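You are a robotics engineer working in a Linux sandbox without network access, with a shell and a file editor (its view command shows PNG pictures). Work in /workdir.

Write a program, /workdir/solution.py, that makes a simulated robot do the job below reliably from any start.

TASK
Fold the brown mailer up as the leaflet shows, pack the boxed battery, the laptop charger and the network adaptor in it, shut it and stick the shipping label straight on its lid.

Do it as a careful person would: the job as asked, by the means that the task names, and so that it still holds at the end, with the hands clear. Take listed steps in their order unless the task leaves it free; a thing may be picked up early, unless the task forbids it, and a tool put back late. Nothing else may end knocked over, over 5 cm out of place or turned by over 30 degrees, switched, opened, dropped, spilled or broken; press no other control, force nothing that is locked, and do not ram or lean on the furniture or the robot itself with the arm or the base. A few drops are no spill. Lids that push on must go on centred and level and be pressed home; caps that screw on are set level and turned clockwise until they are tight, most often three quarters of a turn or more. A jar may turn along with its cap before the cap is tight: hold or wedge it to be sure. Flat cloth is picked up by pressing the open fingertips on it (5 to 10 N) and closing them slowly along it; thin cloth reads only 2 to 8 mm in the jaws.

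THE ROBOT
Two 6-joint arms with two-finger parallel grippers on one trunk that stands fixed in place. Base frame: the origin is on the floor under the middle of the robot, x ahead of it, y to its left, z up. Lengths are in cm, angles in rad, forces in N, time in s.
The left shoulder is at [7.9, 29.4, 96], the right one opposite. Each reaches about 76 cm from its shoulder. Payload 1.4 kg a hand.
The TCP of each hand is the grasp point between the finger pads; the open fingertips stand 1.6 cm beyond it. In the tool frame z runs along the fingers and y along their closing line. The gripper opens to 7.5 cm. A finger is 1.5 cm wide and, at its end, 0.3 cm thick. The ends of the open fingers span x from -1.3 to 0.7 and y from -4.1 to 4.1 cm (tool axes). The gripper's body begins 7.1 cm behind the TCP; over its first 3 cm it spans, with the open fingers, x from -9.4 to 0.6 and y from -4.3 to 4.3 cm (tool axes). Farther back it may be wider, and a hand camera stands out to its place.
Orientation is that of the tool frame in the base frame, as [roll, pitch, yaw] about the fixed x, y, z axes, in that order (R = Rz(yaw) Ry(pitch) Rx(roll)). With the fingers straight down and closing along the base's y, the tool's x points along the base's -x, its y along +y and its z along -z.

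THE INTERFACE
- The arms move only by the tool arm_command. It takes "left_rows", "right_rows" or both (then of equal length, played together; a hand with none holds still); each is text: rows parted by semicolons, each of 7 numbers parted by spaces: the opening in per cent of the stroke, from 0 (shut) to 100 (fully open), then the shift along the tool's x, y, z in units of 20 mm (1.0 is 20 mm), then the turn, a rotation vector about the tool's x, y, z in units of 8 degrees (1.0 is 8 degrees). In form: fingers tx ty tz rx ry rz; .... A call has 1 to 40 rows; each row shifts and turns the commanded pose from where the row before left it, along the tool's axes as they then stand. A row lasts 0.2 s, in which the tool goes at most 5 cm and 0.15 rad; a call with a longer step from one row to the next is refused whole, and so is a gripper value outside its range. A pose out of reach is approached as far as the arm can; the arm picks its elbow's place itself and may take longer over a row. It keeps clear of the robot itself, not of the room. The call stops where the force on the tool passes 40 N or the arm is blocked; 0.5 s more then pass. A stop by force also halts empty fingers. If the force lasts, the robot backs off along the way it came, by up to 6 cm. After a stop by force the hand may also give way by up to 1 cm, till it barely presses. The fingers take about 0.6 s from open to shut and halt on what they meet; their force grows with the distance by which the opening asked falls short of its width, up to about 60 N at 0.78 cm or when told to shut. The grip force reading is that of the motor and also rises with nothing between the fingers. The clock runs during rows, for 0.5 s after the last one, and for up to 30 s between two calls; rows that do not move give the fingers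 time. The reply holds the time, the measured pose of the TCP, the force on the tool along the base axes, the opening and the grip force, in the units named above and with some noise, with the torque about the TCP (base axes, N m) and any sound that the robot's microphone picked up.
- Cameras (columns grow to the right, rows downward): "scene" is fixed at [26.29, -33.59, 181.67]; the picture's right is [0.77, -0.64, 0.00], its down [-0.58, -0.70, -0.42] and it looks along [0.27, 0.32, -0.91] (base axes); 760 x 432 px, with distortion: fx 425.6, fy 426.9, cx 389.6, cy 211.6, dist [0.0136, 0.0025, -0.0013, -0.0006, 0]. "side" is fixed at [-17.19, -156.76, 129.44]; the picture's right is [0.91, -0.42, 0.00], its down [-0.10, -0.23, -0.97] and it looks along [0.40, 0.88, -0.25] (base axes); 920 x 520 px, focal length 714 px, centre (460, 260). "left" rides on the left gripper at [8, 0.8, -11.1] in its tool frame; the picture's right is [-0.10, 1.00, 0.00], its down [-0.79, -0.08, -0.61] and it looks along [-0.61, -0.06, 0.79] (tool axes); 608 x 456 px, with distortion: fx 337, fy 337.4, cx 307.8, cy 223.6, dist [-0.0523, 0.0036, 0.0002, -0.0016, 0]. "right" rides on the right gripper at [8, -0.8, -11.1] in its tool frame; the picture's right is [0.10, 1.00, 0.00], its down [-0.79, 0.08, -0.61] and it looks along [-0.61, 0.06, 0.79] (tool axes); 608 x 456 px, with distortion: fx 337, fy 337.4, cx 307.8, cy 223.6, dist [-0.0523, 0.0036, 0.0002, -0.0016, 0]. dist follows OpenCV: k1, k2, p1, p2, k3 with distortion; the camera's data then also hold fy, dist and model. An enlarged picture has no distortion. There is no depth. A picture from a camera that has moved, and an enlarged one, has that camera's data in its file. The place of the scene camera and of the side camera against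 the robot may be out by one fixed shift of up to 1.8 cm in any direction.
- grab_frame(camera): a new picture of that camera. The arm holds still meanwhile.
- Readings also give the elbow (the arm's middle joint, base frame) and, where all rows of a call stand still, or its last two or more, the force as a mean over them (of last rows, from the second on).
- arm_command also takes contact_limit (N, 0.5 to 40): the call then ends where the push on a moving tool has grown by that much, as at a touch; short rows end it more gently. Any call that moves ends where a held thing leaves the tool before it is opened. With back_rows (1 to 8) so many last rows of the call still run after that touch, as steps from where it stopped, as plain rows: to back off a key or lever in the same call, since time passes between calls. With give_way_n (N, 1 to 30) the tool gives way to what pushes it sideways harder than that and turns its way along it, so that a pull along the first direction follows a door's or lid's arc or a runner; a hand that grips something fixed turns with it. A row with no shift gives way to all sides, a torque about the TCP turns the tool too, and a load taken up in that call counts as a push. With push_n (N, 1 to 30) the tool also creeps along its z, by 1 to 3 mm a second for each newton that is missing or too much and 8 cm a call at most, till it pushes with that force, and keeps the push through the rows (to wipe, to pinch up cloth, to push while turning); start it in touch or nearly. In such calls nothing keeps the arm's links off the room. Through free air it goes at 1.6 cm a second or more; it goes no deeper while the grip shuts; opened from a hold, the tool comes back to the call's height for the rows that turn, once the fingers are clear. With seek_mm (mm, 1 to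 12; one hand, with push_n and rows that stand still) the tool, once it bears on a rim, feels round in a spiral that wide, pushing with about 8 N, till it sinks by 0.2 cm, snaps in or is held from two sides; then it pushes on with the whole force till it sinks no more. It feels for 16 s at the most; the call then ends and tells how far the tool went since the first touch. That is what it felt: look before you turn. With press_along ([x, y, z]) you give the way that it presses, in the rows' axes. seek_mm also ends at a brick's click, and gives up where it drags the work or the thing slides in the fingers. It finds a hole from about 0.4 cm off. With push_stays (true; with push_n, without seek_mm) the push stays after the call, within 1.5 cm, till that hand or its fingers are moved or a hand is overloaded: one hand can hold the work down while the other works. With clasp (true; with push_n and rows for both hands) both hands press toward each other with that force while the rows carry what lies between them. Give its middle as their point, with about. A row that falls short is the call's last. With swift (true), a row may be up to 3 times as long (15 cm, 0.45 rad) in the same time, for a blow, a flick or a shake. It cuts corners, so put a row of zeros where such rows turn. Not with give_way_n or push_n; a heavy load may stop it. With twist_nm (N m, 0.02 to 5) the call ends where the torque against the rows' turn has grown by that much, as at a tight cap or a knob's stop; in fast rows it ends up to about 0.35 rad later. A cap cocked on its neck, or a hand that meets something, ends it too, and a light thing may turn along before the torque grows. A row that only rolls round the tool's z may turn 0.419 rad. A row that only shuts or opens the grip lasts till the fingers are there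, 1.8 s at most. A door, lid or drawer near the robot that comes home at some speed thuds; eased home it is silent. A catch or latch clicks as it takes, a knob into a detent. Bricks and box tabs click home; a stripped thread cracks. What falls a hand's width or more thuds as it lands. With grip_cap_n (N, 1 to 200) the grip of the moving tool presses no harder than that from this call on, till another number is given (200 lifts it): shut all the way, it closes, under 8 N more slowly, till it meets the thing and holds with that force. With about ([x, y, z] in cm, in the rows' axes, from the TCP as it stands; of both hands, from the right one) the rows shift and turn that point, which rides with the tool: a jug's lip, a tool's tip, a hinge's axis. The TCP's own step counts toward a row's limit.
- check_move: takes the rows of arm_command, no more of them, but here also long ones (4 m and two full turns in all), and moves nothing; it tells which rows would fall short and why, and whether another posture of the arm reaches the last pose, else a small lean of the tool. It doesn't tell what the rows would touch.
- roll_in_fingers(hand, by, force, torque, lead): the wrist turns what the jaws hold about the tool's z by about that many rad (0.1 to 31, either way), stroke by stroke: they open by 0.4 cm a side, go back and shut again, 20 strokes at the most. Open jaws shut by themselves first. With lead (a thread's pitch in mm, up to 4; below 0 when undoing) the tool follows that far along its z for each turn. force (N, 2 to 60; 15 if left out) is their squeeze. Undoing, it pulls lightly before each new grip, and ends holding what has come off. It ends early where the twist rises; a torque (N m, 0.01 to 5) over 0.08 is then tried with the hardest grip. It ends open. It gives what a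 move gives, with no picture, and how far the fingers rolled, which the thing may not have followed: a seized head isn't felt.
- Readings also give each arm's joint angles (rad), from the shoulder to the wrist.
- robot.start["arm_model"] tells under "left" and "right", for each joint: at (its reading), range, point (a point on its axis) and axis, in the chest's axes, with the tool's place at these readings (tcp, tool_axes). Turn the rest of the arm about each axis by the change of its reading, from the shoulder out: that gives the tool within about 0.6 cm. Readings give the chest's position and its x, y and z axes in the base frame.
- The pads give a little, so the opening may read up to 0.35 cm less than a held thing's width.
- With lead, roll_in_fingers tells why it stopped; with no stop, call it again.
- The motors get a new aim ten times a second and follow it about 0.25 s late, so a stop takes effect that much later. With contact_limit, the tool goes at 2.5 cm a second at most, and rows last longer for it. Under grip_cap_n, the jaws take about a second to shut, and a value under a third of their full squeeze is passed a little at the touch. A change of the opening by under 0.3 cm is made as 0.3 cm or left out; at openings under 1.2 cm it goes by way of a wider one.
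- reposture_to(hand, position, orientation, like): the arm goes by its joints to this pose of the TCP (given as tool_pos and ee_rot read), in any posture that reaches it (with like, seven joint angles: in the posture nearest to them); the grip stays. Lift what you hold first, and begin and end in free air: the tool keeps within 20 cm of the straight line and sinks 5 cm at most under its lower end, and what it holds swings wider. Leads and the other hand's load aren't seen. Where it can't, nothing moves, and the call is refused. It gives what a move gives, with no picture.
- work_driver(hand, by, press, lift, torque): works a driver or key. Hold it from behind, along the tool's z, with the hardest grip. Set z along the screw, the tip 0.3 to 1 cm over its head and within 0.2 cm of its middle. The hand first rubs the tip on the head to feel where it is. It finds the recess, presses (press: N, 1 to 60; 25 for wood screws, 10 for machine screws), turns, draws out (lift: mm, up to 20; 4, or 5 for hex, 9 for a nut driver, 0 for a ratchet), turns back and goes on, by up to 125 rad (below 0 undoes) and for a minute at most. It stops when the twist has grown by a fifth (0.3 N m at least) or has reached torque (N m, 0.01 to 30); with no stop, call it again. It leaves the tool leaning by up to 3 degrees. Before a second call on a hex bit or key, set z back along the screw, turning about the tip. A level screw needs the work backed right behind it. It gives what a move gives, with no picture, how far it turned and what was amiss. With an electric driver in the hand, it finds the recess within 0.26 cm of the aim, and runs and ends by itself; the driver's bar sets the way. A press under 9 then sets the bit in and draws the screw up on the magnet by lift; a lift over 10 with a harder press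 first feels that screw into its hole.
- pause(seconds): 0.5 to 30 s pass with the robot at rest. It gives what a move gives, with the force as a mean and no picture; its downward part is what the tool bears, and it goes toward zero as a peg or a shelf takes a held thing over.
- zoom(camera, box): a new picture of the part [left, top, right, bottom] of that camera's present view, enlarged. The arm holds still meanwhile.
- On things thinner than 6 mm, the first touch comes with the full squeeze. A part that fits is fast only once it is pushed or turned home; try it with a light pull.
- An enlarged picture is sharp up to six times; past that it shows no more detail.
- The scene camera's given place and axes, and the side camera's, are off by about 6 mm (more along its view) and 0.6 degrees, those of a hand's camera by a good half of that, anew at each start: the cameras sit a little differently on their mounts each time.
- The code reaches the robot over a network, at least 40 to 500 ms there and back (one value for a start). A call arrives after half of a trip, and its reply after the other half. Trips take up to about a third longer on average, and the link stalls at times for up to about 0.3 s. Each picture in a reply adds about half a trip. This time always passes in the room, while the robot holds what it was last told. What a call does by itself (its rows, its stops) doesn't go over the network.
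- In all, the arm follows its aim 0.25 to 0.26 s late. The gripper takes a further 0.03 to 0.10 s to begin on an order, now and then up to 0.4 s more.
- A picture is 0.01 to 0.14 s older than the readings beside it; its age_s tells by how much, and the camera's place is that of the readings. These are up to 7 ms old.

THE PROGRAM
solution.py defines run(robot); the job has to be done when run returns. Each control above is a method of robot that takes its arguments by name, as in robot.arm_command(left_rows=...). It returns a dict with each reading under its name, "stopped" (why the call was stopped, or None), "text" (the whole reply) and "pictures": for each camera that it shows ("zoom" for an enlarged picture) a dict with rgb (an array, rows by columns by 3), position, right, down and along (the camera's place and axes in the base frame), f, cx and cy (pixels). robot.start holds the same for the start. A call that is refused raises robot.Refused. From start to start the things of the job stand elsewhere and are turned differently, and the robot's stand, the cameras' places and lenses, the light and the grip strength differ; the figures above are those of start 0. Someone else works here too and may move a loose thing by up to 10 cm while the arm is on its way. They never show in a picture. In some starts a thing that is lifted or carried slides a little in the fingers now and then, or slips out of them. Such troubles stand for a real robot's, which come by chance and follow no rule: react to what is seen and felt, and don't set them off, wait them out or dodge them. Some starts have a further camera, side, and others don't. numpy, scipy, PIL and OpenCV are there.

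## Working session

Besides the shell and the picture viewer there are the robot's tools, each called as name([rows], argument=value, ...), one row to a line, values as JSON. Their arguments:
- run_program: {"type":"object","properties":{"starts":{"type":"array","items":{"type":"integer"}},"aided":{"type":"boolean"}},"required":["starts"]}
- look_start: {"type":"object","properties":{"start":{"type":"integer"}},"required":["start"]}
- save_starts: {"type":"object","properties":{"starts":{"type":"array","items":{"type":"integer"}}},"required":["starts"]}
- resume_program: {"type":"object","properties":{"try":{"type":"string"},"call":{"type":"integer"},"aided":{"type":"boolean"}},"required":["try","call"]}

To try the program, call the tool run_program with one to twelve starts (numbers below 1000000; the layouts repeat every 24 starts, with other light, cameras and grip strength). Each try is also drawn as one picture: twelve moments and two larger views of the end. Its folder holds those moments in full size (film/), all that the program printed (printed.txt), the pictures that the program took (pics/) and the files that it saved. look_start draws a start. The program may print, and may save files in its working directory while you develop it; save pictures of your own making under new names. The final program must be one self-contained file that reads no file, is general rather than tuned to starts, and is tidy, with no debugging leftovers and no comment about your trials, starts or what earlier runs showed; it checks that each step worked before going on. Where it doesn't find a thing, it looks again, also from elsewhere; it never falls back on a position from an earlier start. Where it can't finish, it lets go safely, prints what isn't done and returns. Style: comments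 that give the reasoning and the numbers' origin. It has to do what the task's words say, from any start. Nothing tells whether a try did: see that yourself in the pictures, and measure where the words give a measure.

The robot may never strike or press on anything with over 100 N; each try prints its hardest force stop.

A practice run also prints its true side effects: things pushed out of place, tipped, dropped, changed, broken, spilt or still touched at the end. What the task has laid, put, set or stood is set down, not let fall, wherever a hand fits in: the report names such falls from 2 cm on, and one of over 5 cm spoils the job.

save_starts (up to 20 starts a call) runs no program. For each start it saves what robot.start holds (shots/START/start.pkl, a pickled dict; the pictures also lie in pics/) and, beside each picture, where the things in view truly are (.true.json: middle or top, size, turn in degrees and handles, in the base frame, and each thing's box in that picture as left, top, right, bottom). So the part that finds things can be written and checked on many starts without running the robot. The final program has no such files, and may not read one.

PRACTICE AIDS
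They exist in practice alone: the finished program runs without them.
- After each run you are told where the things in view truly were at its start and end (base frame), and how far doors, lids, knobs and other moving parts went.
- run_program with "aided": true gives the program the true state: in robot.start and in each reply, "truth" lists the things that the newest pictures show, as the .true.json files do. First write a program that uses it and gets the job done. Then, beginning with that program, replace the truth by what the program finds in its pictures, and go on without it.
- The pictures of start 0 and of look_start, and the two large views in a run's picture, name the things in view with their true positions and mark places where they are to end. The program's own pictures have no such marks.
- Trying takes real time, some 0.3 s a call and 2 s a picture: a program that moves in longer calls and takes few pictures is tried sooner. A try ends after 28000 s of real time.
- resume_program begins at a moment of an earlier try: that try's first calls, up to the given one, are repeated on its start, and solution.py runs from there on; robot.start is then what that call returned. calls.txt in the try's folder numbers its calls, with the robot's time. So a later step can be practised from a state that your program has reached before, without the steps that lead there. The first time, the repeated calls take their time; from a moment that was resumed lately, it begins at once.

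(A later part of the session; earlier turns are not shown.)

```bash
cd /workdir; cat exp/base.py exp/e.py exp/pack.py
```

```text
def pull(R):
    B,V=box(R); G=pose(rot(UP*rad(-90)),[42.3,-1,74])
    P=lambda B,k,y,z: hand(B,[k*17,y,z],[0,.25,-1],[k,-.3,0])
    both(R,lambda s,k:[P(B,k,6.5,5)],grip=0)
    both(R,lambda s,k:[P(B,k,6.5,.3),(P(B,k,6.5,.1),V(0,0,-2))],4)
    both(R,lambda s,k:[(P(blend(B,G,t),k,5.3,.1),V(0,-2.2,-2)) for t in (0,.25,.5,.75,1)],4)
    both(R,lambda s,k:[P(G,k,6.5,.5),P(G,k,6.5,8)],8); say(R,G,'right')
def resync(R,side):
    T=R.read(side); R.reply=R.robot.reposture_to(hand=side,position=[float(v) for v in T[:3,3]],orientation=[float(v) for v in Rotation.from_matrix(T[:3,:3]).as_euler('xyz')])
    R.cmd[side]=T; R.goal[side]=R.cal[side].true_pose(T); R.push[side]=np.zeros(3)
def arc(a,r,X,off=.45): return np.array([X,-4.9-r*np.cos(rad(a))-off*np.sin(rad(a)),max(.15,.15+r*np.sin(rad(a))-off*np.cos(rad(a)))])
def keyed(keys):
    ks=sorted(keys); v=np.array([keys[k] for k in ks],float)
    return lambda a: ori(*[np.interp(a,ks,v[:,i]) for i in range(3)])
class Push:
    def __init__(s,R,side,B,crease,panel,point,keys,moment,rest=None,tip=TIP,floor=.25):
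        s.__dict__.update(locals()); s.ori=keyed(keys); s.rest=rest or {}
        _,p,ax,_=PANELS[crease]; s.r=abs(np.cross([*ax,0],np.array(point)-[*p,0])[2])
    def geo(s,a):
        F=panel_frames({**s.rest,s.crease:a})[s.panel]; p=apply(F,s.point); p[2]=max(p[2],s.floor); return p,F[:3,2]
    def at(s,a,k=1.,out=0):
        p,n=s.geo(a); return (H(s.B,p-n*out,s.ori(a),s.tip),s.B[:3,:3]@n*k*s.moment/s.r)
    def now(s,a0):
        t=apply(inv(s.B)@s.R.at(s.side),s.tip); A=np.arange(a0-60,a0+30,.5)
        return A[np.argmin([abs((t-s.geo(a)[0])@s.geo(a)[1]) for a in A])]
    def go(s,a0,a1,k0=1,k1=1,speed=8,**o):
        n=max(1,int(abs(a1-a0)/6)); s.R.move(s.side,[s.at(a0+(a1-a0)*i/n,k0+(k1-k0)*i/n) for i in range(n+1)],speed=speed,**o)
    def lead(s,a0,a1,step=15,cap=14,speed=8):
        s.corr=getattr(s,'corr',np.zeros(3))
        def W(a):
            Q=s.B[:3,:3]@panel_frames({**s.rest,s.crease:a})[s.panel][:3,:3]; T,F=s.at(a,np.interp(a,(0,45,90,140),(.2,.75,1,1.3))); F=F+Q@s.corr
            return T,F*min(1,cap/np.linalg.norm(F)),Q
        A=np.linspace(a0,a1,int(np.ceil(abs(a1-a0)/step))+1); out=''
        for a,b in zip(A,A[1:]):
            for i in range(3):
                s.R.move(s.side,[W(c)[:2] for c in (np.linspace(a,b,4)[1:] if i==0 else [b])],speed=speed); T,F,Q=W(b)
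                e=(apply(T,s.tip)-apply(s.R.at(s.side),s.tip))@Q; s.corr=s.corr+2*(e-np.clip(e,-.15,.15))
                if np.linalg.norm(e)<.6: break
            out+=' %.0f:%d:%.0f'%(b,i,np.linalg.norm(F))
        print('  lead',out,s.corr.round(1))
    def apex(s,a,k=1):
        for i in range(3):
            e=a-s.now(a); say(s.R,s.B,s.side,'apex %.0f e %.1f k %.2f'%(a,e,k),s.tip)
            if e<2: break
            k+=min(rad(e)*s.r*2.2*s.r/s.moment,1.); s.R.move(s.side,[s.at(a,k)])
        return k
def crack(R):
    B,V=box(R)
    op=40; Rm=ori(0,8,-90); tip=np.array([0.,-op*.0375*np.sign(Rm[1,1]),1.6]); X=-4
    P=lambda y,z: H(B,[X,y,z],Rm,tip)
    E=lambda a,r=17.02: P(4.9-r*np.cos(rad(a)),r*np.sin(rad(a))+.05)
    R.move('left',P(-13,8),grip=op)
    hold(R,'right',[2,8,.3],ori(-35,10,10),20)
    push=6
    for attempt in range(3):
        R.move('left',[P(-13,2)])
        R.move('left',[P(-13,.05),(P(-13,.05),V(0,0,-2.5)),(E(0),V(0,push+1,-2.5))],speed=3); say(R,B,'left','',tip)
        F=lambda a: (lambda c,s: V(0,push*c+2*s,2*c-push*s))(np.cos(rad(a)),np.sin(rad(a)))
        R.move('left',[(E(a),F(a)) for a in range(3,46,3)],speed=8); say(R,B,'left',45,tip)
        ok=np.linalg.norm(apply(R.at('left'),tip)-apply(E(45),tip))<1.5
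        R.move('left',[E(45),E(25,19),P(-14.5,4)],speed=8); say(R,B,'left','off',tip)
        if ok: break
def front(R):
    B,V=box(R); X=-5; Rm=ori(16,35,-90)
    R.move('left',[H(B,[X,-13.8,3],Rm),H(B,[X,-13.8,.5],Rm)],grip=0,speed=8)
    R.move('left',[H(B,[X,-10.6,.5],Rm)],speed=4); say(R,B,'left','in')
    unhold(R,'right',4); say(R,B,'left','free')
    hold(R,'right',[1,0,.3],ori(-11,3,17),20,above=5); B,V=box(R); say(R,B,'left','held')
    P=Push(R,'left',B,'front','front',(X,-4.9-5.6,-.5),{0:(16,35,-90),90:(22,40,-90)},26)
    P.go(5,30,.5,1.2,speed=5); say(R,B,'left',30)
    P.go(30,60,1.2,1,speed=5); say(R,B,'left',60)
    P.go(60,90); k=P.apex(90)
    P.go(90,35,k,0); say(R,B,'left','back')
    unhold(R,'right',3); hold(R,'right',[2,3.8,.3],ori(-21,3,0),20,above=3)
def M(k,p): return np.array(p,float)*(k,1,1)
def O(k,tx,ty,az): return ori(k*tx,ty,k*az)
def wait(R,t): R.reply=R.robot.pause(seconds=t)
def wg(R,side): return 'w%.2f g%.0f'%(R.reply[side+'_gripper_width'],R.reply[side+'_grip_force'])
def other(side): return 'left' if side=='right' else 'right'
def walls(R):
    return {n:ang(R,n+' wall') for n in ('front','back')}
def lidpush(R,side,B):
    k=SG[side]; return Push(R,side,B,'back','flap',(k*8.7,24.5,-.9),{a:(-k*x,y,-k*z) for a,(x,y,z) in {12:(42,34,15),60:(62,22,15),100:(55,5,15)}.items()},28,tip=np.array([.3,0,-1.2]))
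def back(R):
    B,V=box(R)
    unhold(R,'right',3); hold(R,'right',[7,0.5,.3],ori(-35,8,80),20,above=3); B,V=box(R)
    P=lidpush(R,'left',B); T=P.at(9,0)[0]
    R.move('left',[H(B,[-16,-5,14],ori(30,30,0)),shifted(T,V(-6,-2,7)),shifted(T,V(-5,0,0))])
    R.move('left',[T],speed=4)
    P.go(9,30,0,1,10); P.go(30,70,1,1,12); say(R,B,'left',70,P.tip)
    P.go(70,35,1,0,15)
    R.move('right',[R.aim('right'),shifted(R.aim('right'),V(3,0,3))])
    B,V=box(R); hold(R,'right',[20.5,0,.3],ori(-40,0,90),25,100,above=3); B,V=box(R); P.B=B
    P.go(35,90,0,1,15); P.go(90,105,speed=15)
    def at(a,l,n,x,y,key,Mo,mu=0):
        F=panel_frames({'back':a,'lid':l})[n]; return H(B,apply(F,(x,y,-.5)),ori(*key)),B[:3,:3]@(F[:3,2]-mu*F[:3,1])*Mo/(y-4.9)
    R.move('left',[at(*w) for w in ((104,10,'flap',-6.5,23.5,(42,-8,15),30),(112,8,'lid',-6,19.5,(37,-12,15),30,.4),(122,4,'lid',-5,15,(33,-12,15),30,.4),(131,0,'back',-3,11.6,(28,-12,15),30,.4),(138,0,'back',-3,11.4,(28,-8,15),50),(144,0,'back',-3,11.4,(28,-4,15),90))],speed=8)
    wait(R,4); say(R,B,'left','apex')
    R.move('left',[at(130,0,'back',-3,11.4,(28,-8,15),20),at(112,0,'lid',-5,15,(33,-12,15),10),at(95,0,'flap',-6.5,23.5,(42,-8,15),3),at(78,0,'flap',-8,23.5,(55,0,15),0)],speed=12); say(R,B,'left','back')
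    R.move('left',[shifted(R.aim('left'),V(-10,0,0)),H(B,[-18,-3,16],ori(40,10,0)),H(B,[-12,-10,12],ori(20,20,-60))])
def over(R):
    B,V=box(R); X=4
    P=Push(R,'left',B,'front','front',(X,-4.9-6,-.5),{0:(16,35,-90),90:(22,40,-90)},24)
    R.move('left',[H(B,(X-3,-13,9),ori(16,20,-90)),H(B,(X,-14,1.5),P.ori(0)),P.at(15,0)[0]])
    P.go(15,90,0,1,12); P.go(90,133,1,1.3,12); P.go(133,143,1.3,3.3); wait(R,4); say(R,B,'left','apex')
    P.go(143,70,2,0,15); say(R,B,'left','back')
    R.move('left',[H(B,[X,-10,11],P.ori(90)),park(B,-1)]); unhold(R,'right',6)
def park(B,k): return H(B,M(k,[22,-5,16]),O(k,-30,15,45))
def pinch(R,side,force=15,lean=0):
    k=SG[side]; B,V=box(R); a=walls(R)['front']-lean
    Rm=rot([rad(90-a),0,0])@O(k,-20,0,90); p=apply(panel_frames({'front':a})['front'],(k*6,-4.9-4.2,0))
    T=H(B,p,Rm)
    R.move(side,[park(B,k),shifted(T,V(k*1,-.5,6)),T],grip=55)
    R.move(side,[T]*4,grip=0,grip_cap_n=200)
    C=B@pose(p=(0,-4.9,.15)); T=C@pose(rot([-rad(88-lean-a),0,0]))@inv(C)@T
    R.move(side,[(T,V(0,0,-force))]); say(R,B,side,'pinch '+wg(R,side))
def unpinch(R,side):
    k=SG[side]; B,V=box(R); T=R.aim(side)
    R.move(side,[T]); R.move(side,[T]*3,grip=45); R.move(side,[shifted(T,V(k,-.5,6)),park(B,k)])
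def ears(R,side):
    k=SG[side]
    for which,y,key in (('front',-1,(-58,15,-10)),('back',1,(-55,35,-30))):
        B,V=box(R); name='%s %s ear'%(side,which); key=(k*key[0],key[1],k*key[2]); w=walls(R)
        P=Push(R,side,B,name,name,(k*13.1,y*6.8,-.6),{0:key},9,rest=w)
        T=P.at(-25,0)[0]
        R.move(side,[shifted(T,V(k*6,0,6)),shifted(T,V(k*3,0,1)),T],grip=0)
        P.go(-25,20,0,1,6); P.go(20,90,speed=6)
        if y>0: P.rest={**w,'back':70}
        P.go(90,138,speed=6); wait(R,3); say(R,B,side,138)
        P.go(138,70,1,0,10); R.move(side,[shifted(R.aim(side),V(k*6,0,3))]); say(R,B,side,'off')
def ears1(R): pinch(R,'right'); ears(R,'left')
def ears2(R): unpinch(R,'right'); pinch(R,'left'); ears(R,'right')
def upright(R,side):
    k=SG[side]; B,V=box(R); P=lidpush(R,side,B); T=P.at(52,0)[0]
    R.move(side,[H(B,M(k,(25,2,19)),O(k,-50,15,-10)),shifted(T,V(k*9,0,0)),T],grip=0); P.go(52,96,0,.6,15); say(R,B,side,'upright',P.tip); P.go(96,72,.5,0,15)
    R.move(side,[shifted(R.aim(side),V(k*10,0,0)),H(B,M(k,(26,0,16)),O(k,-52,20,-8))]); say(R,B,side,'rest')
def wallat(B,side,o,t,op,key,f=1.,Y=-1.2):
    k=SG[side]; F=panel_frames({side+' outer':o,side+' top':t/2,side+' inner':t/2})[side+' inner']; p=apply(F,(k*np.interp(t,(10,60),(23.3,22.6)),Y,-.5)); p[2]=max(p[2],.5); Rm=O(k,*key)
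    return H(B,p,Rm,np.array([0,-op*.0375*k*np.sign(Rm[0,1]),1.6])),B[:3,:3]@F[:3,2]*f,op
def side_up(R,side):
    k=SG[side]; o=other(side); B,V=box(R); T=R.aim(o); k0=(-52,20,-8); T0=wallat(B,side,0,0,0,k0,Y=-2)[0]
    R.move(side,[shifted(T0,V(k*5,0,5)),shifted(T0,V(k*5,0,0))],grip=0)
    R.move(o,[T,shifted(T,(0,0,3.8))],speed=6); say(R,B,o,'lifted')
    R.move(side,[T0],speed=10)
    R.move(o,[T,(T,V(0,0,-15))],speed=5); B,V=box(R)
    R.move(side,[wallat(B,side,a,0,0,k0,1.3,-2) for a in range(5,96,10)],speed=8); wait(R,2); say(R,B,side,95)
    R.move(side,[wallat(B,side,a,0,0,k0,0,-2) for a in range(85,34,-10)],speed=15); R.move(side,[H(B,M(k,(27,-2,12)),O(k,*k0))]); say(R,B,side,'off')
def roll(R,side):
    k=SG[side]; B,V=box(R); Y=2.5
    T0=wallat(B,side,12,0,0,(-52,28,-8),0,.8)[0]; R.move(side,[shifted(T0,V(k*7,-2,9)),shifted(T0,V(k*5,0,0)),T0],grip=0)
    R.move(side,[wallat(B,side,a,0,0,(-52,28,-8),0,.8) for a in (20,30,40)]+[wallat(B,side,a,5,0,(-52,28+(a-45)/10,-8),1.3,.8) for a in range(55,96,10)],speed=10)
    KEY=lambda t:(np.interp(t,(10,90),(-52,-20)),np.interp(t,(10,90),(33,38)),np.interp(t,(10,90),(-8,0)))
    R.move(side,[wallat(B,side,90,t,min(100,(t-10)*2.5),KEY(t),2.5,np.interp(t,(10,90),(.8,2))) for t in range(10,101,10)],speed=6)
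    def at(phi,r,F,w=None,tx=0):
        X=9.63-r*np.cos(rad(phi))-.15*np.sin(rad(phi)); z=7.45-r*np.sin(rad(phi))+.15*np.cos(rad(phi)); w=10.47-X if w is None else w
        Rm=O(k,tx,40,0); return H(B,(k*X,Y,z),Rm,np.array([0,-w/2*k*np.sign(Rm[0,1]),1.6])),V(k*F[0],0,F[1]),w/.075
    R.move(side,[at(15,4.5,(0,-3),6,-10),at(25,4.4,(-1,-4),5)]+[at(*a) for a in ((45,4.6,(-2,-4)),(58,5.,(-2,-3)),(70,5.,(-1,-2)),(80,4.9,(0,0)))],speed=3)
    T=at(90,4.9,(0,0))[0]
    R.move(side,[T]*4,grip=0); w0=R.reply[side+'_gripper_width']; say(R,B,side,'shut '+wg(R,side))
    T=at(90,5.2,(0,0))[0]; W=lambda f: wrench(T,V(0,0,-f),np.array([.3,0,-7.]))
    R.move(side,[T]*3,grip=22); HEARD.clear()
    for f,g in ((5,22),(5,.06),(28,.06),(28,22),(28,0),(28,22),(32,.1),(32,-.1)):
        R.move(side,[(T,W(f))]*2,grip=g if g>1 else (w0+g)/.075); print(f,g,wg(R,side),tab(R,side))
        if HEARD: break
    R.move(side,[(T,W(f))]*3,grip=22); print(tab(R,side)); R.move(side,[T]); R.move(side,[T]*2,grip=40)
    R.move(side,[shifted(T,T[:3,2]*-9),park(B,k)]); say(R,B,side,'away')
def up1(R): side_up(R,'right')
def up2(R): unpinch(R,'left'); pinch(R,'right'); side_up(R,'left'); upright(R,'left')
def roll1(R): roll(R,'left')
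def roll2(R): unpinch(R,'right'); pinch(R,'left'); roll(R,'right'); unpinch(R,'left'); B,V=box(R); shot(R,B,'scene',(0,0,5),20); say(R,B,'right','end')
PRESS=6
CAP={'left':7,'right':4}
def tab(R,side):
    o,t,i=[rad(ang(R,side+n)) for n in (' outer wall',' wall top',' inner wall')]
    return ' %.1f/%.1f/%.1f X%.2f z%.2f'%(*np.degrees([o,t,i]),10.32+7.3*np.cos(o)+.69*np.cos(o+t)+7.41*np.cos(o+t+i),.15+7.3*np.sin(o)+.69*np.sin(o+t)+7.41*np.sin(o+t+i))
UPR={'front':89,'back':89}
def on(n,p,a): return apply(panel_frames({**UPR,**a})[n],p)
def lidpinch(R,side):
    k=SG[side]; B,V=box(R); T=H(B,(k*7.8,5.05,11.5),O(k,-52,-1,-90))
    R.move(side,[park(B,k),shifted(T,T[:3,2]*-11),T],grip=45)
    R.move(side,[T]*4,grip=0,grip_cap_n=200); R.move(side,[(T,V(0,0,-8))]); say(R,B,side,'lid '+wg(R,side))
def release(R,side,d=7):
    B,V=box(R); T=R.aim(side); R.move(side,[T]); R.move(side,[T]*3,grip=45); R.move(side,[shifted(T,T[:3,2]*-d),park(B,SG[side])])
def wing(R,side):
    k=SG[side]; B,V=box(R); name=side+' wing'
    P=Push(R,side,B,name,name,(k*14.2,16.6,-.6),{0:(-k*68,35,-k*30)},11,rest=UPR); T=P.at(-20,0)[0]
    R.move(side,[H(B,M(k,(24,0,15)),P.ori(0)),shifted(T,V(k*4,0,0)),T],grip=0)
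    P.go(-20,20,0,.5,6); P.go(20,90,.5,1,8); P.go(90,140,1,1.5,8); wait(R,3); say(R,B,side,140)
    P.go(140,70,1,0,10); R.move(side,[shifted(R.aim(side),V(k*5,0,0)),park(B,k)]); say(R,B,side,'off')
def flap(R,side,apex=135):
    k=SG[side]; B,V=box(R); P=Push(R,side,B,'flap','flap',(k*4,27.2,-.6),{0:(k*2,22,-k*20),90:(k*6,30,-k*30)},22,rest=UPR); T=P.at(-15,0)[0]
    R.move(side,[shifted(T,V(k*6,-8,5)),shifted(T,V(0,0,4)),T],grip=0)
    P.lead(-15,apex); wait(R,3); say(R,B,side,apex)
    P.go(apex,60,1,0,10); R.move(side,[shifted(R.aim(side),V(k*3,-2,3)),H(B,M(k,(14,-6,24)),O(k,-25,15,70))]); say(R,B,side,'off')

def wedge(B,side,l,f,sf,sr):
    k=SG[side]; a={'lid':l,'flap':f}; p=on('flap',(0,21.68+sf,-.2),a); q=on('lid',(0,21.68-sr,-.2),a); d=q-p
    return H(B,(p+q)/2,rot([np.arctan2(d[2],d[1]),0,0])@O(k,-45,0,90)),np.zeros(3),min(100,np.linalg.norm(d)/.075)
def rear(B,side,l,sr,ty,f=0):
    k=SG[side]; Rm=rot([rad(ty),0,0])@O(k,-45,0,90); F=panel_frames({**UPR,'lid':l})['lid']
    return H(B,apply(F,(0,21.68-sr,-.2)),Rm,np.array([0,3.75*np.sign(Rm[1,1]),1.6])),B[:3,:3]@F[:3,2]*f,100
def tuck(R,side):
    k=SG[side]; o=other(side); B,V=box(R)
    hold(R,o,M(-k,(10.15,-3.4,7.6)),O(-k,-45,8,-20),12,above=4); B,V=box(R)
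    T=rear(B,side,-12,2,-20)[0]
    R.move(side,[shifted(T,V(k*8,-6,6)),shifted(T,V(k*3,-1,4)),T],grip=100)
    R.move(side,[rear(B,side,*a) for a in ((0,2,-20),(14,2.5,-18,1),(28,3,-15,1.5))],speed=5); say(R,B,side,28)
    for a in ((33,100,5,3.8),(36,120,4.8,4.2),(48,121,4.6,4.4),(58,119,3.8,4.2)):
        T,_,g=wedge(B,side,*a); R.move(side,[(T,V(0,-1,-1.5),g)],speed=4); say(R,B,side,str(a)+wg(R,side))
    R.move(side,[rear(B,side,66,3.5,25,2),rear(B,side,78,3,25,3)],speed=4); say(R,B,side,78)
    R.move(side,[rear(B,side,90,2.5,25,8)],speed=4); wait(R,3); say(R,B,side,90)
    R.move(side,[rear(B,side,90,2.5,25,0),shifted(rear(B,side,90,2.5,25,0)[0],V(0,0,8)),park(B,k)],speed=8); say(R,B,side,'off'); unhold(R,o); R.move(o,park(B,-k))
def wing1(R): lidpinch(R,'left'); wing(R,'right'); flap(R,'right')
def wing2(R): pinch(R,'right',lean=1); release(R,'left',11); wing(R,'left'); unpinch(R,'right')
def tuck1(R): tuck(R,'right'); B,V=box(R); shot(R,B,'scene',(0,0,8),20); say(R,B,'right','end')
def run(robot): SHOW[:]=['lid','flap','back wall']; steps_run(robot,[roll2,wing1,wing2,tuck1])
def joints(side,A,B,n=10):
    a,b=solve_arm(side,A)[0],solve_arm(side,B)[0]; return [chain(side,a+(b-a)*(i+1)/n)[-1] for i in range(n)]
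ITEMS={'boxed battery':((16.4,5.6,1.7),(0,0,.8)),'laptop charger':((9.2,4.4,2.3),(-2.6,.2,2.1)),'network adaptor':((6.6,2.6,1.6),(5.3,.2,2.1))}
def thing(R,name):
    t=truth(R.robot.grab_frame(camera='scene'))
    if name not in t: t=truth(R.robot.grab_frame(camera='side'))
    if name not in t: print('  ',name,'not seen'); return
    B,V=box(R); t=t[name]; print('  ',name,t['centre'],t['yaw'],t['tilt'],'in box',apply(inv(B),t['centre']).round(1)); return t
def pack(R,name):
    size,goal=ITEMS[name]; t=thing(R,name); B,V=box(R); side='left' if t['centre'][1]>0 else 'right'; k=SG[side]
    fr=panel_frames({**UPR,'lid':ang(R,'lid'),**{s+' '+n:90 for s in SIDES for n in ('outer','top','inner','front ear','back ear')}})
    best=[]
    for flip,tl,turn in itertools.product((0,180),range(-10,41,5),(90,270) if 'adap' in name else (0,180)):
        I=pose(rot(UP*rad(t['yaw']+flip)),[*t['centre'][:2],74]); G=H(np.eye(4),(0,0,.7),ori(-tl,0,90))
        P=B@pose(rot(UP*rad(turn)),goal)
        room=min(solve_arm(side,T)[1] for T in (I@G,shifted(I@G,UP*5),P@G,shifted(P@G,UP*8)))
        g=gaps_to_mailer(placed(inv(B),arm_balls(side,P@G,size[1]/.075)),fr); g2=min(gaps_to_mailer(placed(inv(B),arm_balls(side,I@G,(size[1]+2)/.075)),fr).values())
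        best.append((min(room,.25,g2/5)-abs(tl-(20 if 'adap' in name else 10))*.002,room,flip,tl,turn,min(g,key=g.get),(round(min(g.values()),1),round(g2,1)),I,G,P))
    best.sort(key=lambda b:-b[0]); print('  ',best[0][:7]); I,G,P=best[0][7:]
    T=I@G; op=min(100,(size[1]+2.4)/.075)
    R.move(side,joints(side,R.aim(side),shifted(T,T[:3,2]*-12))+[shifted(T,T[:3,2]*-4)],grip=op); f0=R.felt(side); R.move(side,[T],speed=6)
    R.move(side,[T]*6,grip=0,grip_cap_n=20); say(R,B,side,'grip '+wg(R,side))
    R.move(side,[shifted(T,UP*4)],speed=6,carrying=True); say(R,B,side,'lift '+wg(R,side)); print(R.force(side),f0)
    B,V=box(R); Q=P@G; hi=shifted(Q,V(0,-1.5,10-goal[2])); mid=blend(shifted(T,UP*10),shifted(hi,V(k*18,-4,1)),1)
    st=R.move(side,[shifted(T,V(0,-4,10))]+joints(side,shifted(T,V(0,-4,10)),mid)+[hi,shifted(Q,V(0,-.2,8.3-goal[2]))],speed=12,carrying=True); say(R,B,side,'over '+wg(R,side))
    if st: resync(R,side); return pack(R,name)
    e=R.aim(side)[:3,3]-R.at(side)[:3,3]
    for h in (2,.7,0):
        R.move(side,[shifted(Q,UP*h+e)],speed=4,carrying=True); say(R,B,side,'down %.1f'%h)
    thing(R,name); w=R.reply[side+'_gripper_width']; Q=R.aim(side)
    R.move(side,[Q]*3,grip=(size[1]+.35)/.075); say(R,B,side,'open '+wg(R,side))
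    R.move(side,[shifted(Q,UP*9+V(0,-.5,0))],speed=6); R.move(side,[park(B,k)]); thing(R,name); say(R,B,side,'end')
def leanlid(R,side,l):
    B,V=box(R); C=B@pose(p=(0,5.03,7.45)); T=H(B,(SG[side]*7.8,5.05,11.5),O(SG[side],-52,-1,-90)); a0=R.mem.get('lean',0)
    R.move(side,[(C@pose(rot([rad(a),0,0]))@inv(C)@T,V(0,0,-8)) for a in np.linspace(a0,l,5)[1:]],speed=6); R.mem['lean']=l; say(R,B,side,'lean')

def bend(R):
    pinch(R,'left',lean=0); B,V=box(R); P=Push(R,'right',B,'lid','lid',(7,20.2,.55),{0:(-46,52,63)},-24,rest=UPR); T=P.at(15,0)[0]
    R.move('right',[shifted(T,V(5,-5,2)),T],grip=0); P.go(15,0,0,0); P.go(0,-30,0,1); say(R,B,'right',-30); P.go(-30,-48,1,1.2); wait(R,3); say(R,B,'right',-48)
    P.go(-48,-5,1,0,12); R.move('right',[shifted(R.aim('right'),V(5,-6,2)),park(B,1)]); say(R,B,'right','off'); unpinch(R,'left')
def pack1(R): pack(R,'boxed battery')
def pack2(R): pack(R,'laptop charger')
def pack3(R): pack(R,'network adaptor'); B,V=box(R); shot(R,B,'scene',(0,0,5),20)
def run(robot): SHOW[:]=['lid','flap','back wall']; steps_run(robot,[roll2,bend,pack1,pack2,pack3])
```

```bash
cd /workdir; cat exp/t.py exp/l.py exp/dbg.py exp/cal4.py exp/cal.py; ls dev; cat dev/b build.py
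```

```text
def hinge(B,l): C=B@pose(p=(0,5.03,7.45)); return C@pose(rot([rad(l),0,0]))@inv(C)@B
def lidgrip(side,B,l): return H(hinge(B,l),(SG[side]*7.8,5.05,12),O(SG[side],-63,-1,-90))
def lidpinch(R,side):
    k=SG[side]; B,V=box(R); l=ang(R,'lid'); T=lidgrip(side,B,l)
    R.move(side,joints(side,R.aim(side),H(B,apply(inv(B)@T,TIP)+(k*9,0,1),O(k,-63,-1,-90)))+[T],grip=55)
    R.move(side,[T]*4,grip=0,grip_cap_n=200); R.mem['lean']=l; say(R,B,side,'lid '+wg(R,side)); R.mem['B0']=B
def leanlid(R,side,l):
    B,V=box(R); R.move(side,[(lidgrip(side,R.mem['B0'],a),V(0,0,-8)) for a in np.linspace(R.mem['lean'],l,5)[1:]],speed=6); R.mem['lean']=l; say(R,B,side,'lean')
def flap(R,side,apex=135,L=20):
    k=SG[side]; B,V=box(R); P=Push(R,side,B,'flap','flap',(k*4,27.2,-.6),{0:(0,36,-k*12),90:(k*8,46,-k*15)},22,rest={**UPR,'lid':L}); T=P.at(-15,0)[0]
    R.move(side,[shifted(T,V(k*6,-8,5)),shifted(T,V(0,0,4)),T],grip=0)
    P.lead(-15,apex); wait(R,3); say(R,B,side,apex)
    P.go(apex,60,1,0,10); R.move(side,[shifted(R.aim(side),V(k*3,-3,2)),park(B,k)]); say(R,B,side,'off')
def wing(R,side,apex=125):
    k=SG[side]; B,V=box(R); name=side+' wing'; l=ang(R,'lid')
    P=Push(R,side,B,name,name,(k*14.2,16.6,-.6),{0:(-k*68,35,-k*30)},11,rest={**UPR,'lid':l}); T=P.at(-20,0)[0]
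    R.move(side,[H(B,M(k,(24,0,15)),P.ori(0)),shifted(T,V(k*4,0,0)),T],grip=0)
    P.go(-20,20,0,.5,6); P.go(20,90,.5,1,8); P.go(90,apex,1,1.5,8); wait(R,2); say(R,B,side,apex)
    P.go(apex,55,1,0,10); R.move(side,[shifted(R.aim(side),V(k*5,0,0)),park(B,k)]); say(R,B,side,'off')
def unlid(R,side):
    B,V=box(R); T=R.aim(side); R.move(side,[T]); R.move(side,[T]*3,grip=45); say(R,B,side,'let go'); T=shifted(T,V(SG[side]*9.5,-.5,2)); R.move(side,[T]+joints(side,T,park(B,SG[side])))
def wing1(R): lidpinch(R,'left'); leanlid(R,'left',30); leanlid(R,'left',20); flap(R,'right'); leanlid(R,'left',0); wing(R,'right')
def wing2(R): SEEN['lid']=0; pinch(R,'right',lean=1); unlid(R,'left'); wing(R,'left'); unpinch(R,'right')
def guide(B,side,l,w,f=0,gap=0):
    k=SG[side]; a={**UPR,'lid':l,side+' wing':w}; F=panel_frames(a)
    p=on(side+' wing',(k*(9.22+4.6),17.9,-.2),a); q=on('lid',(k*6.8,20.0,-.3-gap),a); y=unit(q-p)
    z0=O(k,-60,20,0)[:,2]; z=unit(z0-y*(z0@y)); x=np.cross(y,z); x*=np.sign(x[2])
    return B@pose(frame(z,x),(p+q)/2-z*1.6),B[:3,:3]@(F[side+' wing'][:3,2]*2.3*f+F['lid'][:3,2]*np.interp(l,(0,30),(0,1))),min(100,np.linalg.norm(q-p)/.075)
def guidein(R):
    B,V=box(R); l=ang(R,'lid')
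    def near(s):
        T,_,g=guide(B,s,l,80,0,.8); return [(shifted(T,V(SG[s]*d,0,d*.3)),np.zeros(3),g) for d in (8,1.5)]
    both(R,lambda s,k:near(s),10); say(R,B,'left','near')
    both(R,lambda s,k:[guide(B,s,l,82,.5,.6),guide(B,s,l,98,1,.3)],4); say(R,B,'left',98)
    for a in (12,24,36):
        both(R,lambda s,k:[guide(B,s,a,98,1)],4); say(R,B,'left',a); say(R,B,'right',a)
    shot(R,B,'scene',(0,0,8),20)
def tuck(R,side):
    k=SG[side]; o=other(side); B,V=box(R); T=R.aim(side)
    R.move(side,[T],grip=100); R.move(side,[shifted(T,T[:3,2]*-7)]); say(R,B,side,'out')
    T=rear(B,side,30,3.2,-15)[0]
    R.move(side,[shifted(T,V(k*9,0,6)),shifted(T,V(k*3,0,4)),T],grip=100); say(R,B,side,'on')
    for a in ((36,90,4.9,3.6),(36,105,4.9,4),(38,118,4.8,4.2)):
        T,_,g=wedge(B,side,*a); R.move(side,[(T,V(0,-1,-1.5),g)],speed=4); say(R,B,side,str(a)+wg(R,side))
    T=R.aim(o); R.move(o,[T],grip=100); R.move(o,[shifted(T,T[:3,2]*-7),park(B,-k)]); say(R,B,side,'alone')
    def two(l,p,f):
        F=panel_frames({**UPR,'lid':l})['lid']; q=apply(F,(0,21.68-4.2,-.2)); p=on('flap',(0,21.68+p[1],-.2),{'lid':l,'flap':p[0]}) if p[0]>0 else np.array([0,*p]); d=q-p
        return H(B,(p+q)/2,rot([np.arctan2(d[2],d[1]),0,0])@O(k,-45,0,90)),B[:3,:3]@F[:3,2]*f,np.linalg.norm(d)/.075
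    for a in ((48,(118,4.6),3),(58,(116,3.8),4),(66,(111,3.0),5),(76,(-5.1,8.6),6),(84,(-5.4,8.8),7),(90,(-5.5,9),9)):
        R.move(side,[two(*a)],speed=4); say(R,B,side,str(a)+wg(R,side))
    wait(R,3); say(R,B,side,90); T=R.aim(side)
    R.move(side,[T,shifted(T,V(0,0,8)),park(B,k)],speed=8); say(R,B,side,'off')
def tuck1(R): tuck(R,'right'); B,V=box(R); shot(R,B,'scene',(0,0,8),20); wait(R,10); say(R,B,'right','end')
def run(robot): SHOW[:]=['lid','flap']; steps_run(robot,[pack3,wing1,wing2,guidein,tuck1])
def strip(L,a,r=1.0,x=0): return H(L,(x,-1.27-r*np.cos(rad(a)),r*np.sin(rad(a))),ori(0,90-a,90))
def labpose(R):
    t=thing(R,'shipping label'); return pose(rot(UP*rad(t['yaw'])),[*t['centre'][:2],81.5])
def take(R):
    B,V=box(R); L=R.mem['L']=labpose(R); T=strip(L,30,.8); A=shifted(T,T[:3,2]*-5)
    R.move('right',joints('right',R.aim('right'),shifted(A,UP*6))+[A],grip=36)
    for x in (.7,.4,.1,-.2,-.5,-.8):
        T=strip(L,30,.8,x); C=T@pose(p=(0,0,.9)); tw=lambda a: C@pose(rot([0,rad(a)*np.sign(T[2,1]),0]))@inv(C)@T
        R.move('right',[shifted(tw(-10),T[:3,2]*-1.5),tw(-10)],speed=4); R.move('right',[tw(-10)]*5,grip=0,grip_cap_n=200); say(R,L,'right','%.1f '%x+wg(R,'right'))
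        for a in (0,10,20):
            R.move('right',[(tw(a),UP*3)]*2,speed=5); z=apply(inv(L)@R.at('right'),TIP)[2]
            if z>2: print('  free at',x,a,z); break
        else:
            R.move('right',[T]*3,grip=36); continue
        break
    R.move('right',[shifted(T,L[:3,:3]@(0,-2,7))],speed=6); t=thing(R,'shipping label'); print(t); Hd=R.at('right')
    R.mem['dyaw']=t['yaw']-np.degrees(np.arctan2(*Hd[1::-1,2]))+90; print('dyaw',R.mem['dyaw'],apply(inv(Hd),t['centre']))
def view(R,tag):
    B,V=box(R); shot(R,B,'side',(1,0,8),11); t=truth(R.last).get('shipping label')
    if t: print('  ',tag,apply(inv(B),t['centre']).round(1),t['yaw'],t['tilt'],(np.array(t['foot_top_z'])-74).round(1))
def stick(R):
    B,V=box(R); G=R.mem['G']=B@pose(rot(UP*rad(-R.mem['dyaw'])),(1.5,0,7.45)); T=strip(G,30,.8,.2)
    R.move('right',joints('right',R.aim('right'),shifted(T,UP*7)),speed=10)
    R.move('right',[shifted(T,UP*.5)]+[shifted(strip(G,a,.8,.2),UP*.3) for a in (40,50,58)],speed=4); say(R,B,'right'); view(R,58)
    T=R.mem['T']=strip(G,58,.8,.2); R.move('right',[T,(T,UP*-7)],speed=3); wait(R,2); say(R,B,'right'); view(R,'pressed')
def letgo(R):
    B,V=box(R); T=shifted(R.mem['T'],T_up(R.mem['T'])*.4)
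    R.move('right',[R.mem['T']]+[T]*3,grip=14); say(R,B,'right','open'); view(R,'open')
    for d in (1,2.5,5): R.move('right',[shifted(T,T[:3,2]*-d)],speed=3); say(R,B,'right',d); view(R,d)
def T_up(T): return T[:3,1]*np.sign(T[2,1])
def run(robot): SHOW[:]=['xx']; steps_run(robot,[tuck1,take,stick,letgo])
import pickle
np.set_printoptions(precision=2,suppress=True,linewidth=220)
def truth(reply):
    return {t['name'].replace('brown mailer ',''):t for t in reply['truth']}
def true_box(reply):
    m=truth(reply)['brown mailer']
    return pose(rot(UP*rad(m['yaw'])),[m['centre'][0],m['centre'][1],74.0])
def angs(reply):
    t=truth(reply); m=t.get('brown mailer',{})
    return '%s %s %s | '%(' '.join(map(str,m.get('centre',[]))),m.get('yaw'),m.get('tilt'))+' '.join('%s%s%.0f'%(''.join(w[0] for w in n.split()),'=' if n in t else '~',v) for n,v in sorted(SEEN.items()) if abs(v)>1.5 and (not SHOW or any(w in n for w in SHOW)))
TIP=np.array([0,0,1.6])
def hand(B,p,z,x,tip=TIP):
    Rm=frame(z,x); return B@pose(Rm,np.array(p,float)-Rm@tip)
def say(R,B,side,tag='',tip=TIP):
    T=inv(B)@R.at(side); A=inv(B)@R.aim(side)
    print(tag,side[0],'t=%.0f'%R.reply['clock'],np.round(apply(T,tip),1),'err',np.round(apply(T,tip)-apply(A,tip),1),'F',np.round(R.felt(side)@B[:3,:3],1),(R.reply['stopped'] or '')[:90],'|',angs(R.reply) if 'truth' in R.reply else '')
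def shot(R,B,cam='scene',p=(0,4,3),r=30):
    v=View(R.robot.start['pictures'][cam]) if not hasattr(R,'views') else R.views[cam]
    P=apply(B,p); c=v.project(P); h=r*v.f[0]/np.linalg.norm(P-v.T[:3,3])
    R.last=R.robot.zoom(camera=cam,box=[float(max(0,c[0]-h)),float(max(0,c[1]-h*.57)),float(min(v.size[0],c[0]+h)),float(min(v.size[1],c[1]+h*.57))])
    return R.last['pictures']['zoom']
import builtins
_log=[]
def print(*a,**k):
    with open('log.txt','a') as f: builtins.print(*a,file=f)
def ang(R,n): return SEEN.get(n,77.7)
import base64
RESUME=None
HEARD=[]; SEEN={}; SHOW=[]
def note(r):
    if 'truth' not in r: return
    t=truth(r); SEEN.update({n:v['now'] for n,v in t.items() if 'now' in v})
    if 'brown mailer' not in t: return
    Rb=true_box(r)[:3,:3]
    for w,sg in (('front',-1),('back',1)):
        if w+' wall' in t: continue
        for sd,k in SG.items():
            n='%s %s ear'%(sd,w)
            if n in t:
                a=np.array(t[n]['axis'])@Rb*(-k)*sg; SEEN[w+' wall']=np.degrees(np.arctan2(a[2],a[1]*sg)); break
        else:
            if w=='back' and 'lid' in t:
                p=apply(inv(true_box(r)),t['lid']['pivot']); SEEN['back wall']=np.degrees(np.arctan2(p[2]-.15,p[1]-4.9))
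class Counting:
    def __init__(s,robot,n=0): s._r=robot; s.n=n; s.start=robot.start; s.Refused=robot.Refused
    def __getattr__(s,name):
        f=getattr(s._r,name)
        def g(**k):
            r=f(**k); s.n+=1
            note(r)
            snd=[l for l in r['text'].replace('. ',chr(10)).split(chr(10)) if any(w in l.lower() for w in ('sound','click','thud','crack','heard'))]
            if snd: print('   SOUND',s.n,snd[:1] if len(snd[0])<40 else 'x'); HEARD.extend(snd)
            return r
        return g
def steps_run(robot,steps):
    robot=Counting(robot); R=setup(robot); names=[f.__name__ for f in steps]; first=0
    if RESUME:
        st=pickle.loads(base64.b64decode(RESUME)); robot.n=st['n']; first=names.index(st['done'])+1
        R.cmd,R.goal,R.push,R.grip,R.mem=st['state']; SEEN.update(st.get('seen',{})); R.views={c:View(p) for c,p in st['cams'].items()}; cams=st['cams']
    else:
        R.mem={}; cams={c:{**robot.start['pictures'][c],'rgb':np.zeros(np.shape(robot.start['pictures'][c]['rgb'])[:2]+(0,))} for c in ('scene','side')}; R.views={c:View(p) for c,p in cams.items()}
    SEEN.update({n:v['now'] for n,v in truth(robot.start).items() if 'now' in v and (n not in SEEN)} if 'truth' in robot.start else {})
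    for f in steps[first:]:
        print('==',f.__name__); r=f(R)
        pickle.dump(dict(seen=SEEN,n=robot.n,done=f.__name__,state=(R.cmd,R.goal,R.push,R.grip,R.mem),cams=cams),open('state_%s.pkl'%f.__name__,'wb'))
        if r is False: break
def box(R):
    t=truth(R.reply)
    if 'brown mailer' in t: R.mem['B']=true_box(R.reply)
    B=R.mem['B']; return B,(lambda *f: B[:3,:3]@np.array(f,float))
SG={'left':-1,'right':1}
def both(R,fn,speed=15,grip=None):
    return R.play({s:R.steps(s,fn(s,SG[s]),speed,grip) for s in SIDES})
def hold(R,side,p,Rm,force=20,grip=0,above=6):
    B,V=box(R); p=np.array(p,float)
    R.move(side,H(B,p+[0,0,above],Rm),grip=grip)
    R.move(side,[H(B,p+[0,0,1.5],Rm)],speed=10)
    R.move(side,[H(B,p,Rm),(H(B,p,Rm),V(0,0,-force))],speed=4); say(R,B,side,'hold')
def unhold(R,side,up=8):
    R.move(side,[R.aim(side),shifted(R.aim(side),[0,0,up])],speed=10)
CAL4={'left': [0.007178, -0.005386, 0.001911, -0.032505, 0.001529, 0.059013, 0.009718, -0.003599, -1.090844, -0.58031, 0.047185, -0.005429, -0.001093, -0.000427, 0.026776, -0.15672, 0.258585], 'right': [0.022128, -0.00105, 0.009754, 0.00716, 0.051494, 0.03613, -0.004564, -0.013216, 0.483411, 0.033682, -0.319354, -0.006355, -0.000543, -0.000936, 0.162349, 0.173508, 0.134904]}
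SCENE4=[[0.999958, 0.009143, 0.000422, -0.09654], [-0.009136, 0.999843, -0.015171, 2.639678], [-0.000561, 0.015166, 0.999885, -0.567703], [0.0, 0.0, 0.0, 1.0]]
def setup(robot):
    R=Robot(robot)
    for s in SIDES: R.set_cal(s,Calibration(s,np.array(CAL4[s])))
    return R
def run(robot):
    R=Robot(robot); B=true_box(robot.start); rng=np.random.default_rng(1); log=[]
    for side in SIDES:
        s=1 if side=='left' else -1
        home=pose(frame([0,0,-1],[-1,0,0]),[28,s*42,98])
        other='right' if side=='left' else 'left'
        R.move(other,pose(frame([0,0,-1],[-1,0,0]),[28,-s*42,98]))
        n=0
        while n<16:
            z=unit([rng.uniform(-.7,.9),rng.uniform(-.9,.9),-1]); a=rng.uniform(-2.2,2.2)
            Rm=frame(z,[-np.cos(a),-np.sin(a),0])
            along=Rm@np.array([-.61,0,.79])
            if along[2]>-0.55: continue
            tgt=apply(B,[rng.uniform(-6,6),rng.uniform(0,10),0])
            cam=tgt-unit(along+0.15*Rm[:,2]+0.15*Rm[:,0])*rng.uniform(26,42)
            T=pose(Rm,cam-Rm@np.array([8,0,-11.1]))
            if T[2,3]<82 or T[0,3]<24 or T[0,3]>58 or solve_arm(side,T)[1]<0.15: continue
            if min(solve_arm(side,blend(R.cmd[side],T,t))[1] for t in np.linspace(.1,1,10))<0.1: continue
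            st=R.move(side,T,grip=100 if n%4==3 else 0)
            R.move(side,T)
            p=R.picture(side); n+=1
            log.append(dict(side=side,cmd=T,read=R.read(side),q=joints_of(R.reply,side),pic=p,force=R.force(side),grip=R.grip[side]))
            print(side,st,(R.read(side)[:3,3]-T[:3,3]),np.degrees(rotvec(T[:3,:3].T@R.read(side)[:3,:3])),np.abs(solve_arm(side,R.read(side))[0]-joints_of(R.reply,side)).max().round(3),R.force(side))
    pickle.dump(dict(log=log,B=B),open('cal.pkl','wb'))
b
cal6.pkl
calfit.py
calmodel.py
calsave.py
dry.py
hand.py
kin0.py
last
lib.py
log
opt.py
ov.py
p1.py
plan.py
probe.py
py
rect.py
sheet.py
stiff.py
tops.py
util.py
#!/bin/bash
cd /workdir; python3 build.py exp/dbg.py exp/cal4.py exp/base.py exp/e.py exp/pack.py $EXTRA "$@" && python3 dev/dry.py 4 ${POSE:-42.1 1.4 -89} 2>&1 | grep -v trunk | grep "!!\|Error\|, in [a-z]" | uniq -c | tail -12
import sys,glob,base64,pickle
parts=sorted(glob.glob('/workdir/src/*.py'))
txt=''.join(open(p).read() for p in parts)
open('/workdir/dev/lib.py','w').write(txt)
for e in sys.argv[1:]:
    if ':' in e:
        r,s=e.split(':'); d=glob.glob('/workdir/runs/%03d_*'%int(r))[0]; b=open(f'{d}/state_{s}.pkl','rb').read()
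        txt+='\nRESUME=%r\n'%base64.b64encode(b); print('resume',d.split('/')[-1],'call',int(open(f'{d}/state_{s}.n').read()) if glob.glob(f'{d}/state_{s}.n') else pickle.loads(b)['n'])
    else: txt+='\n\n'+open(e).read()
open('/workdir/solution.py','w').write(txt)
```

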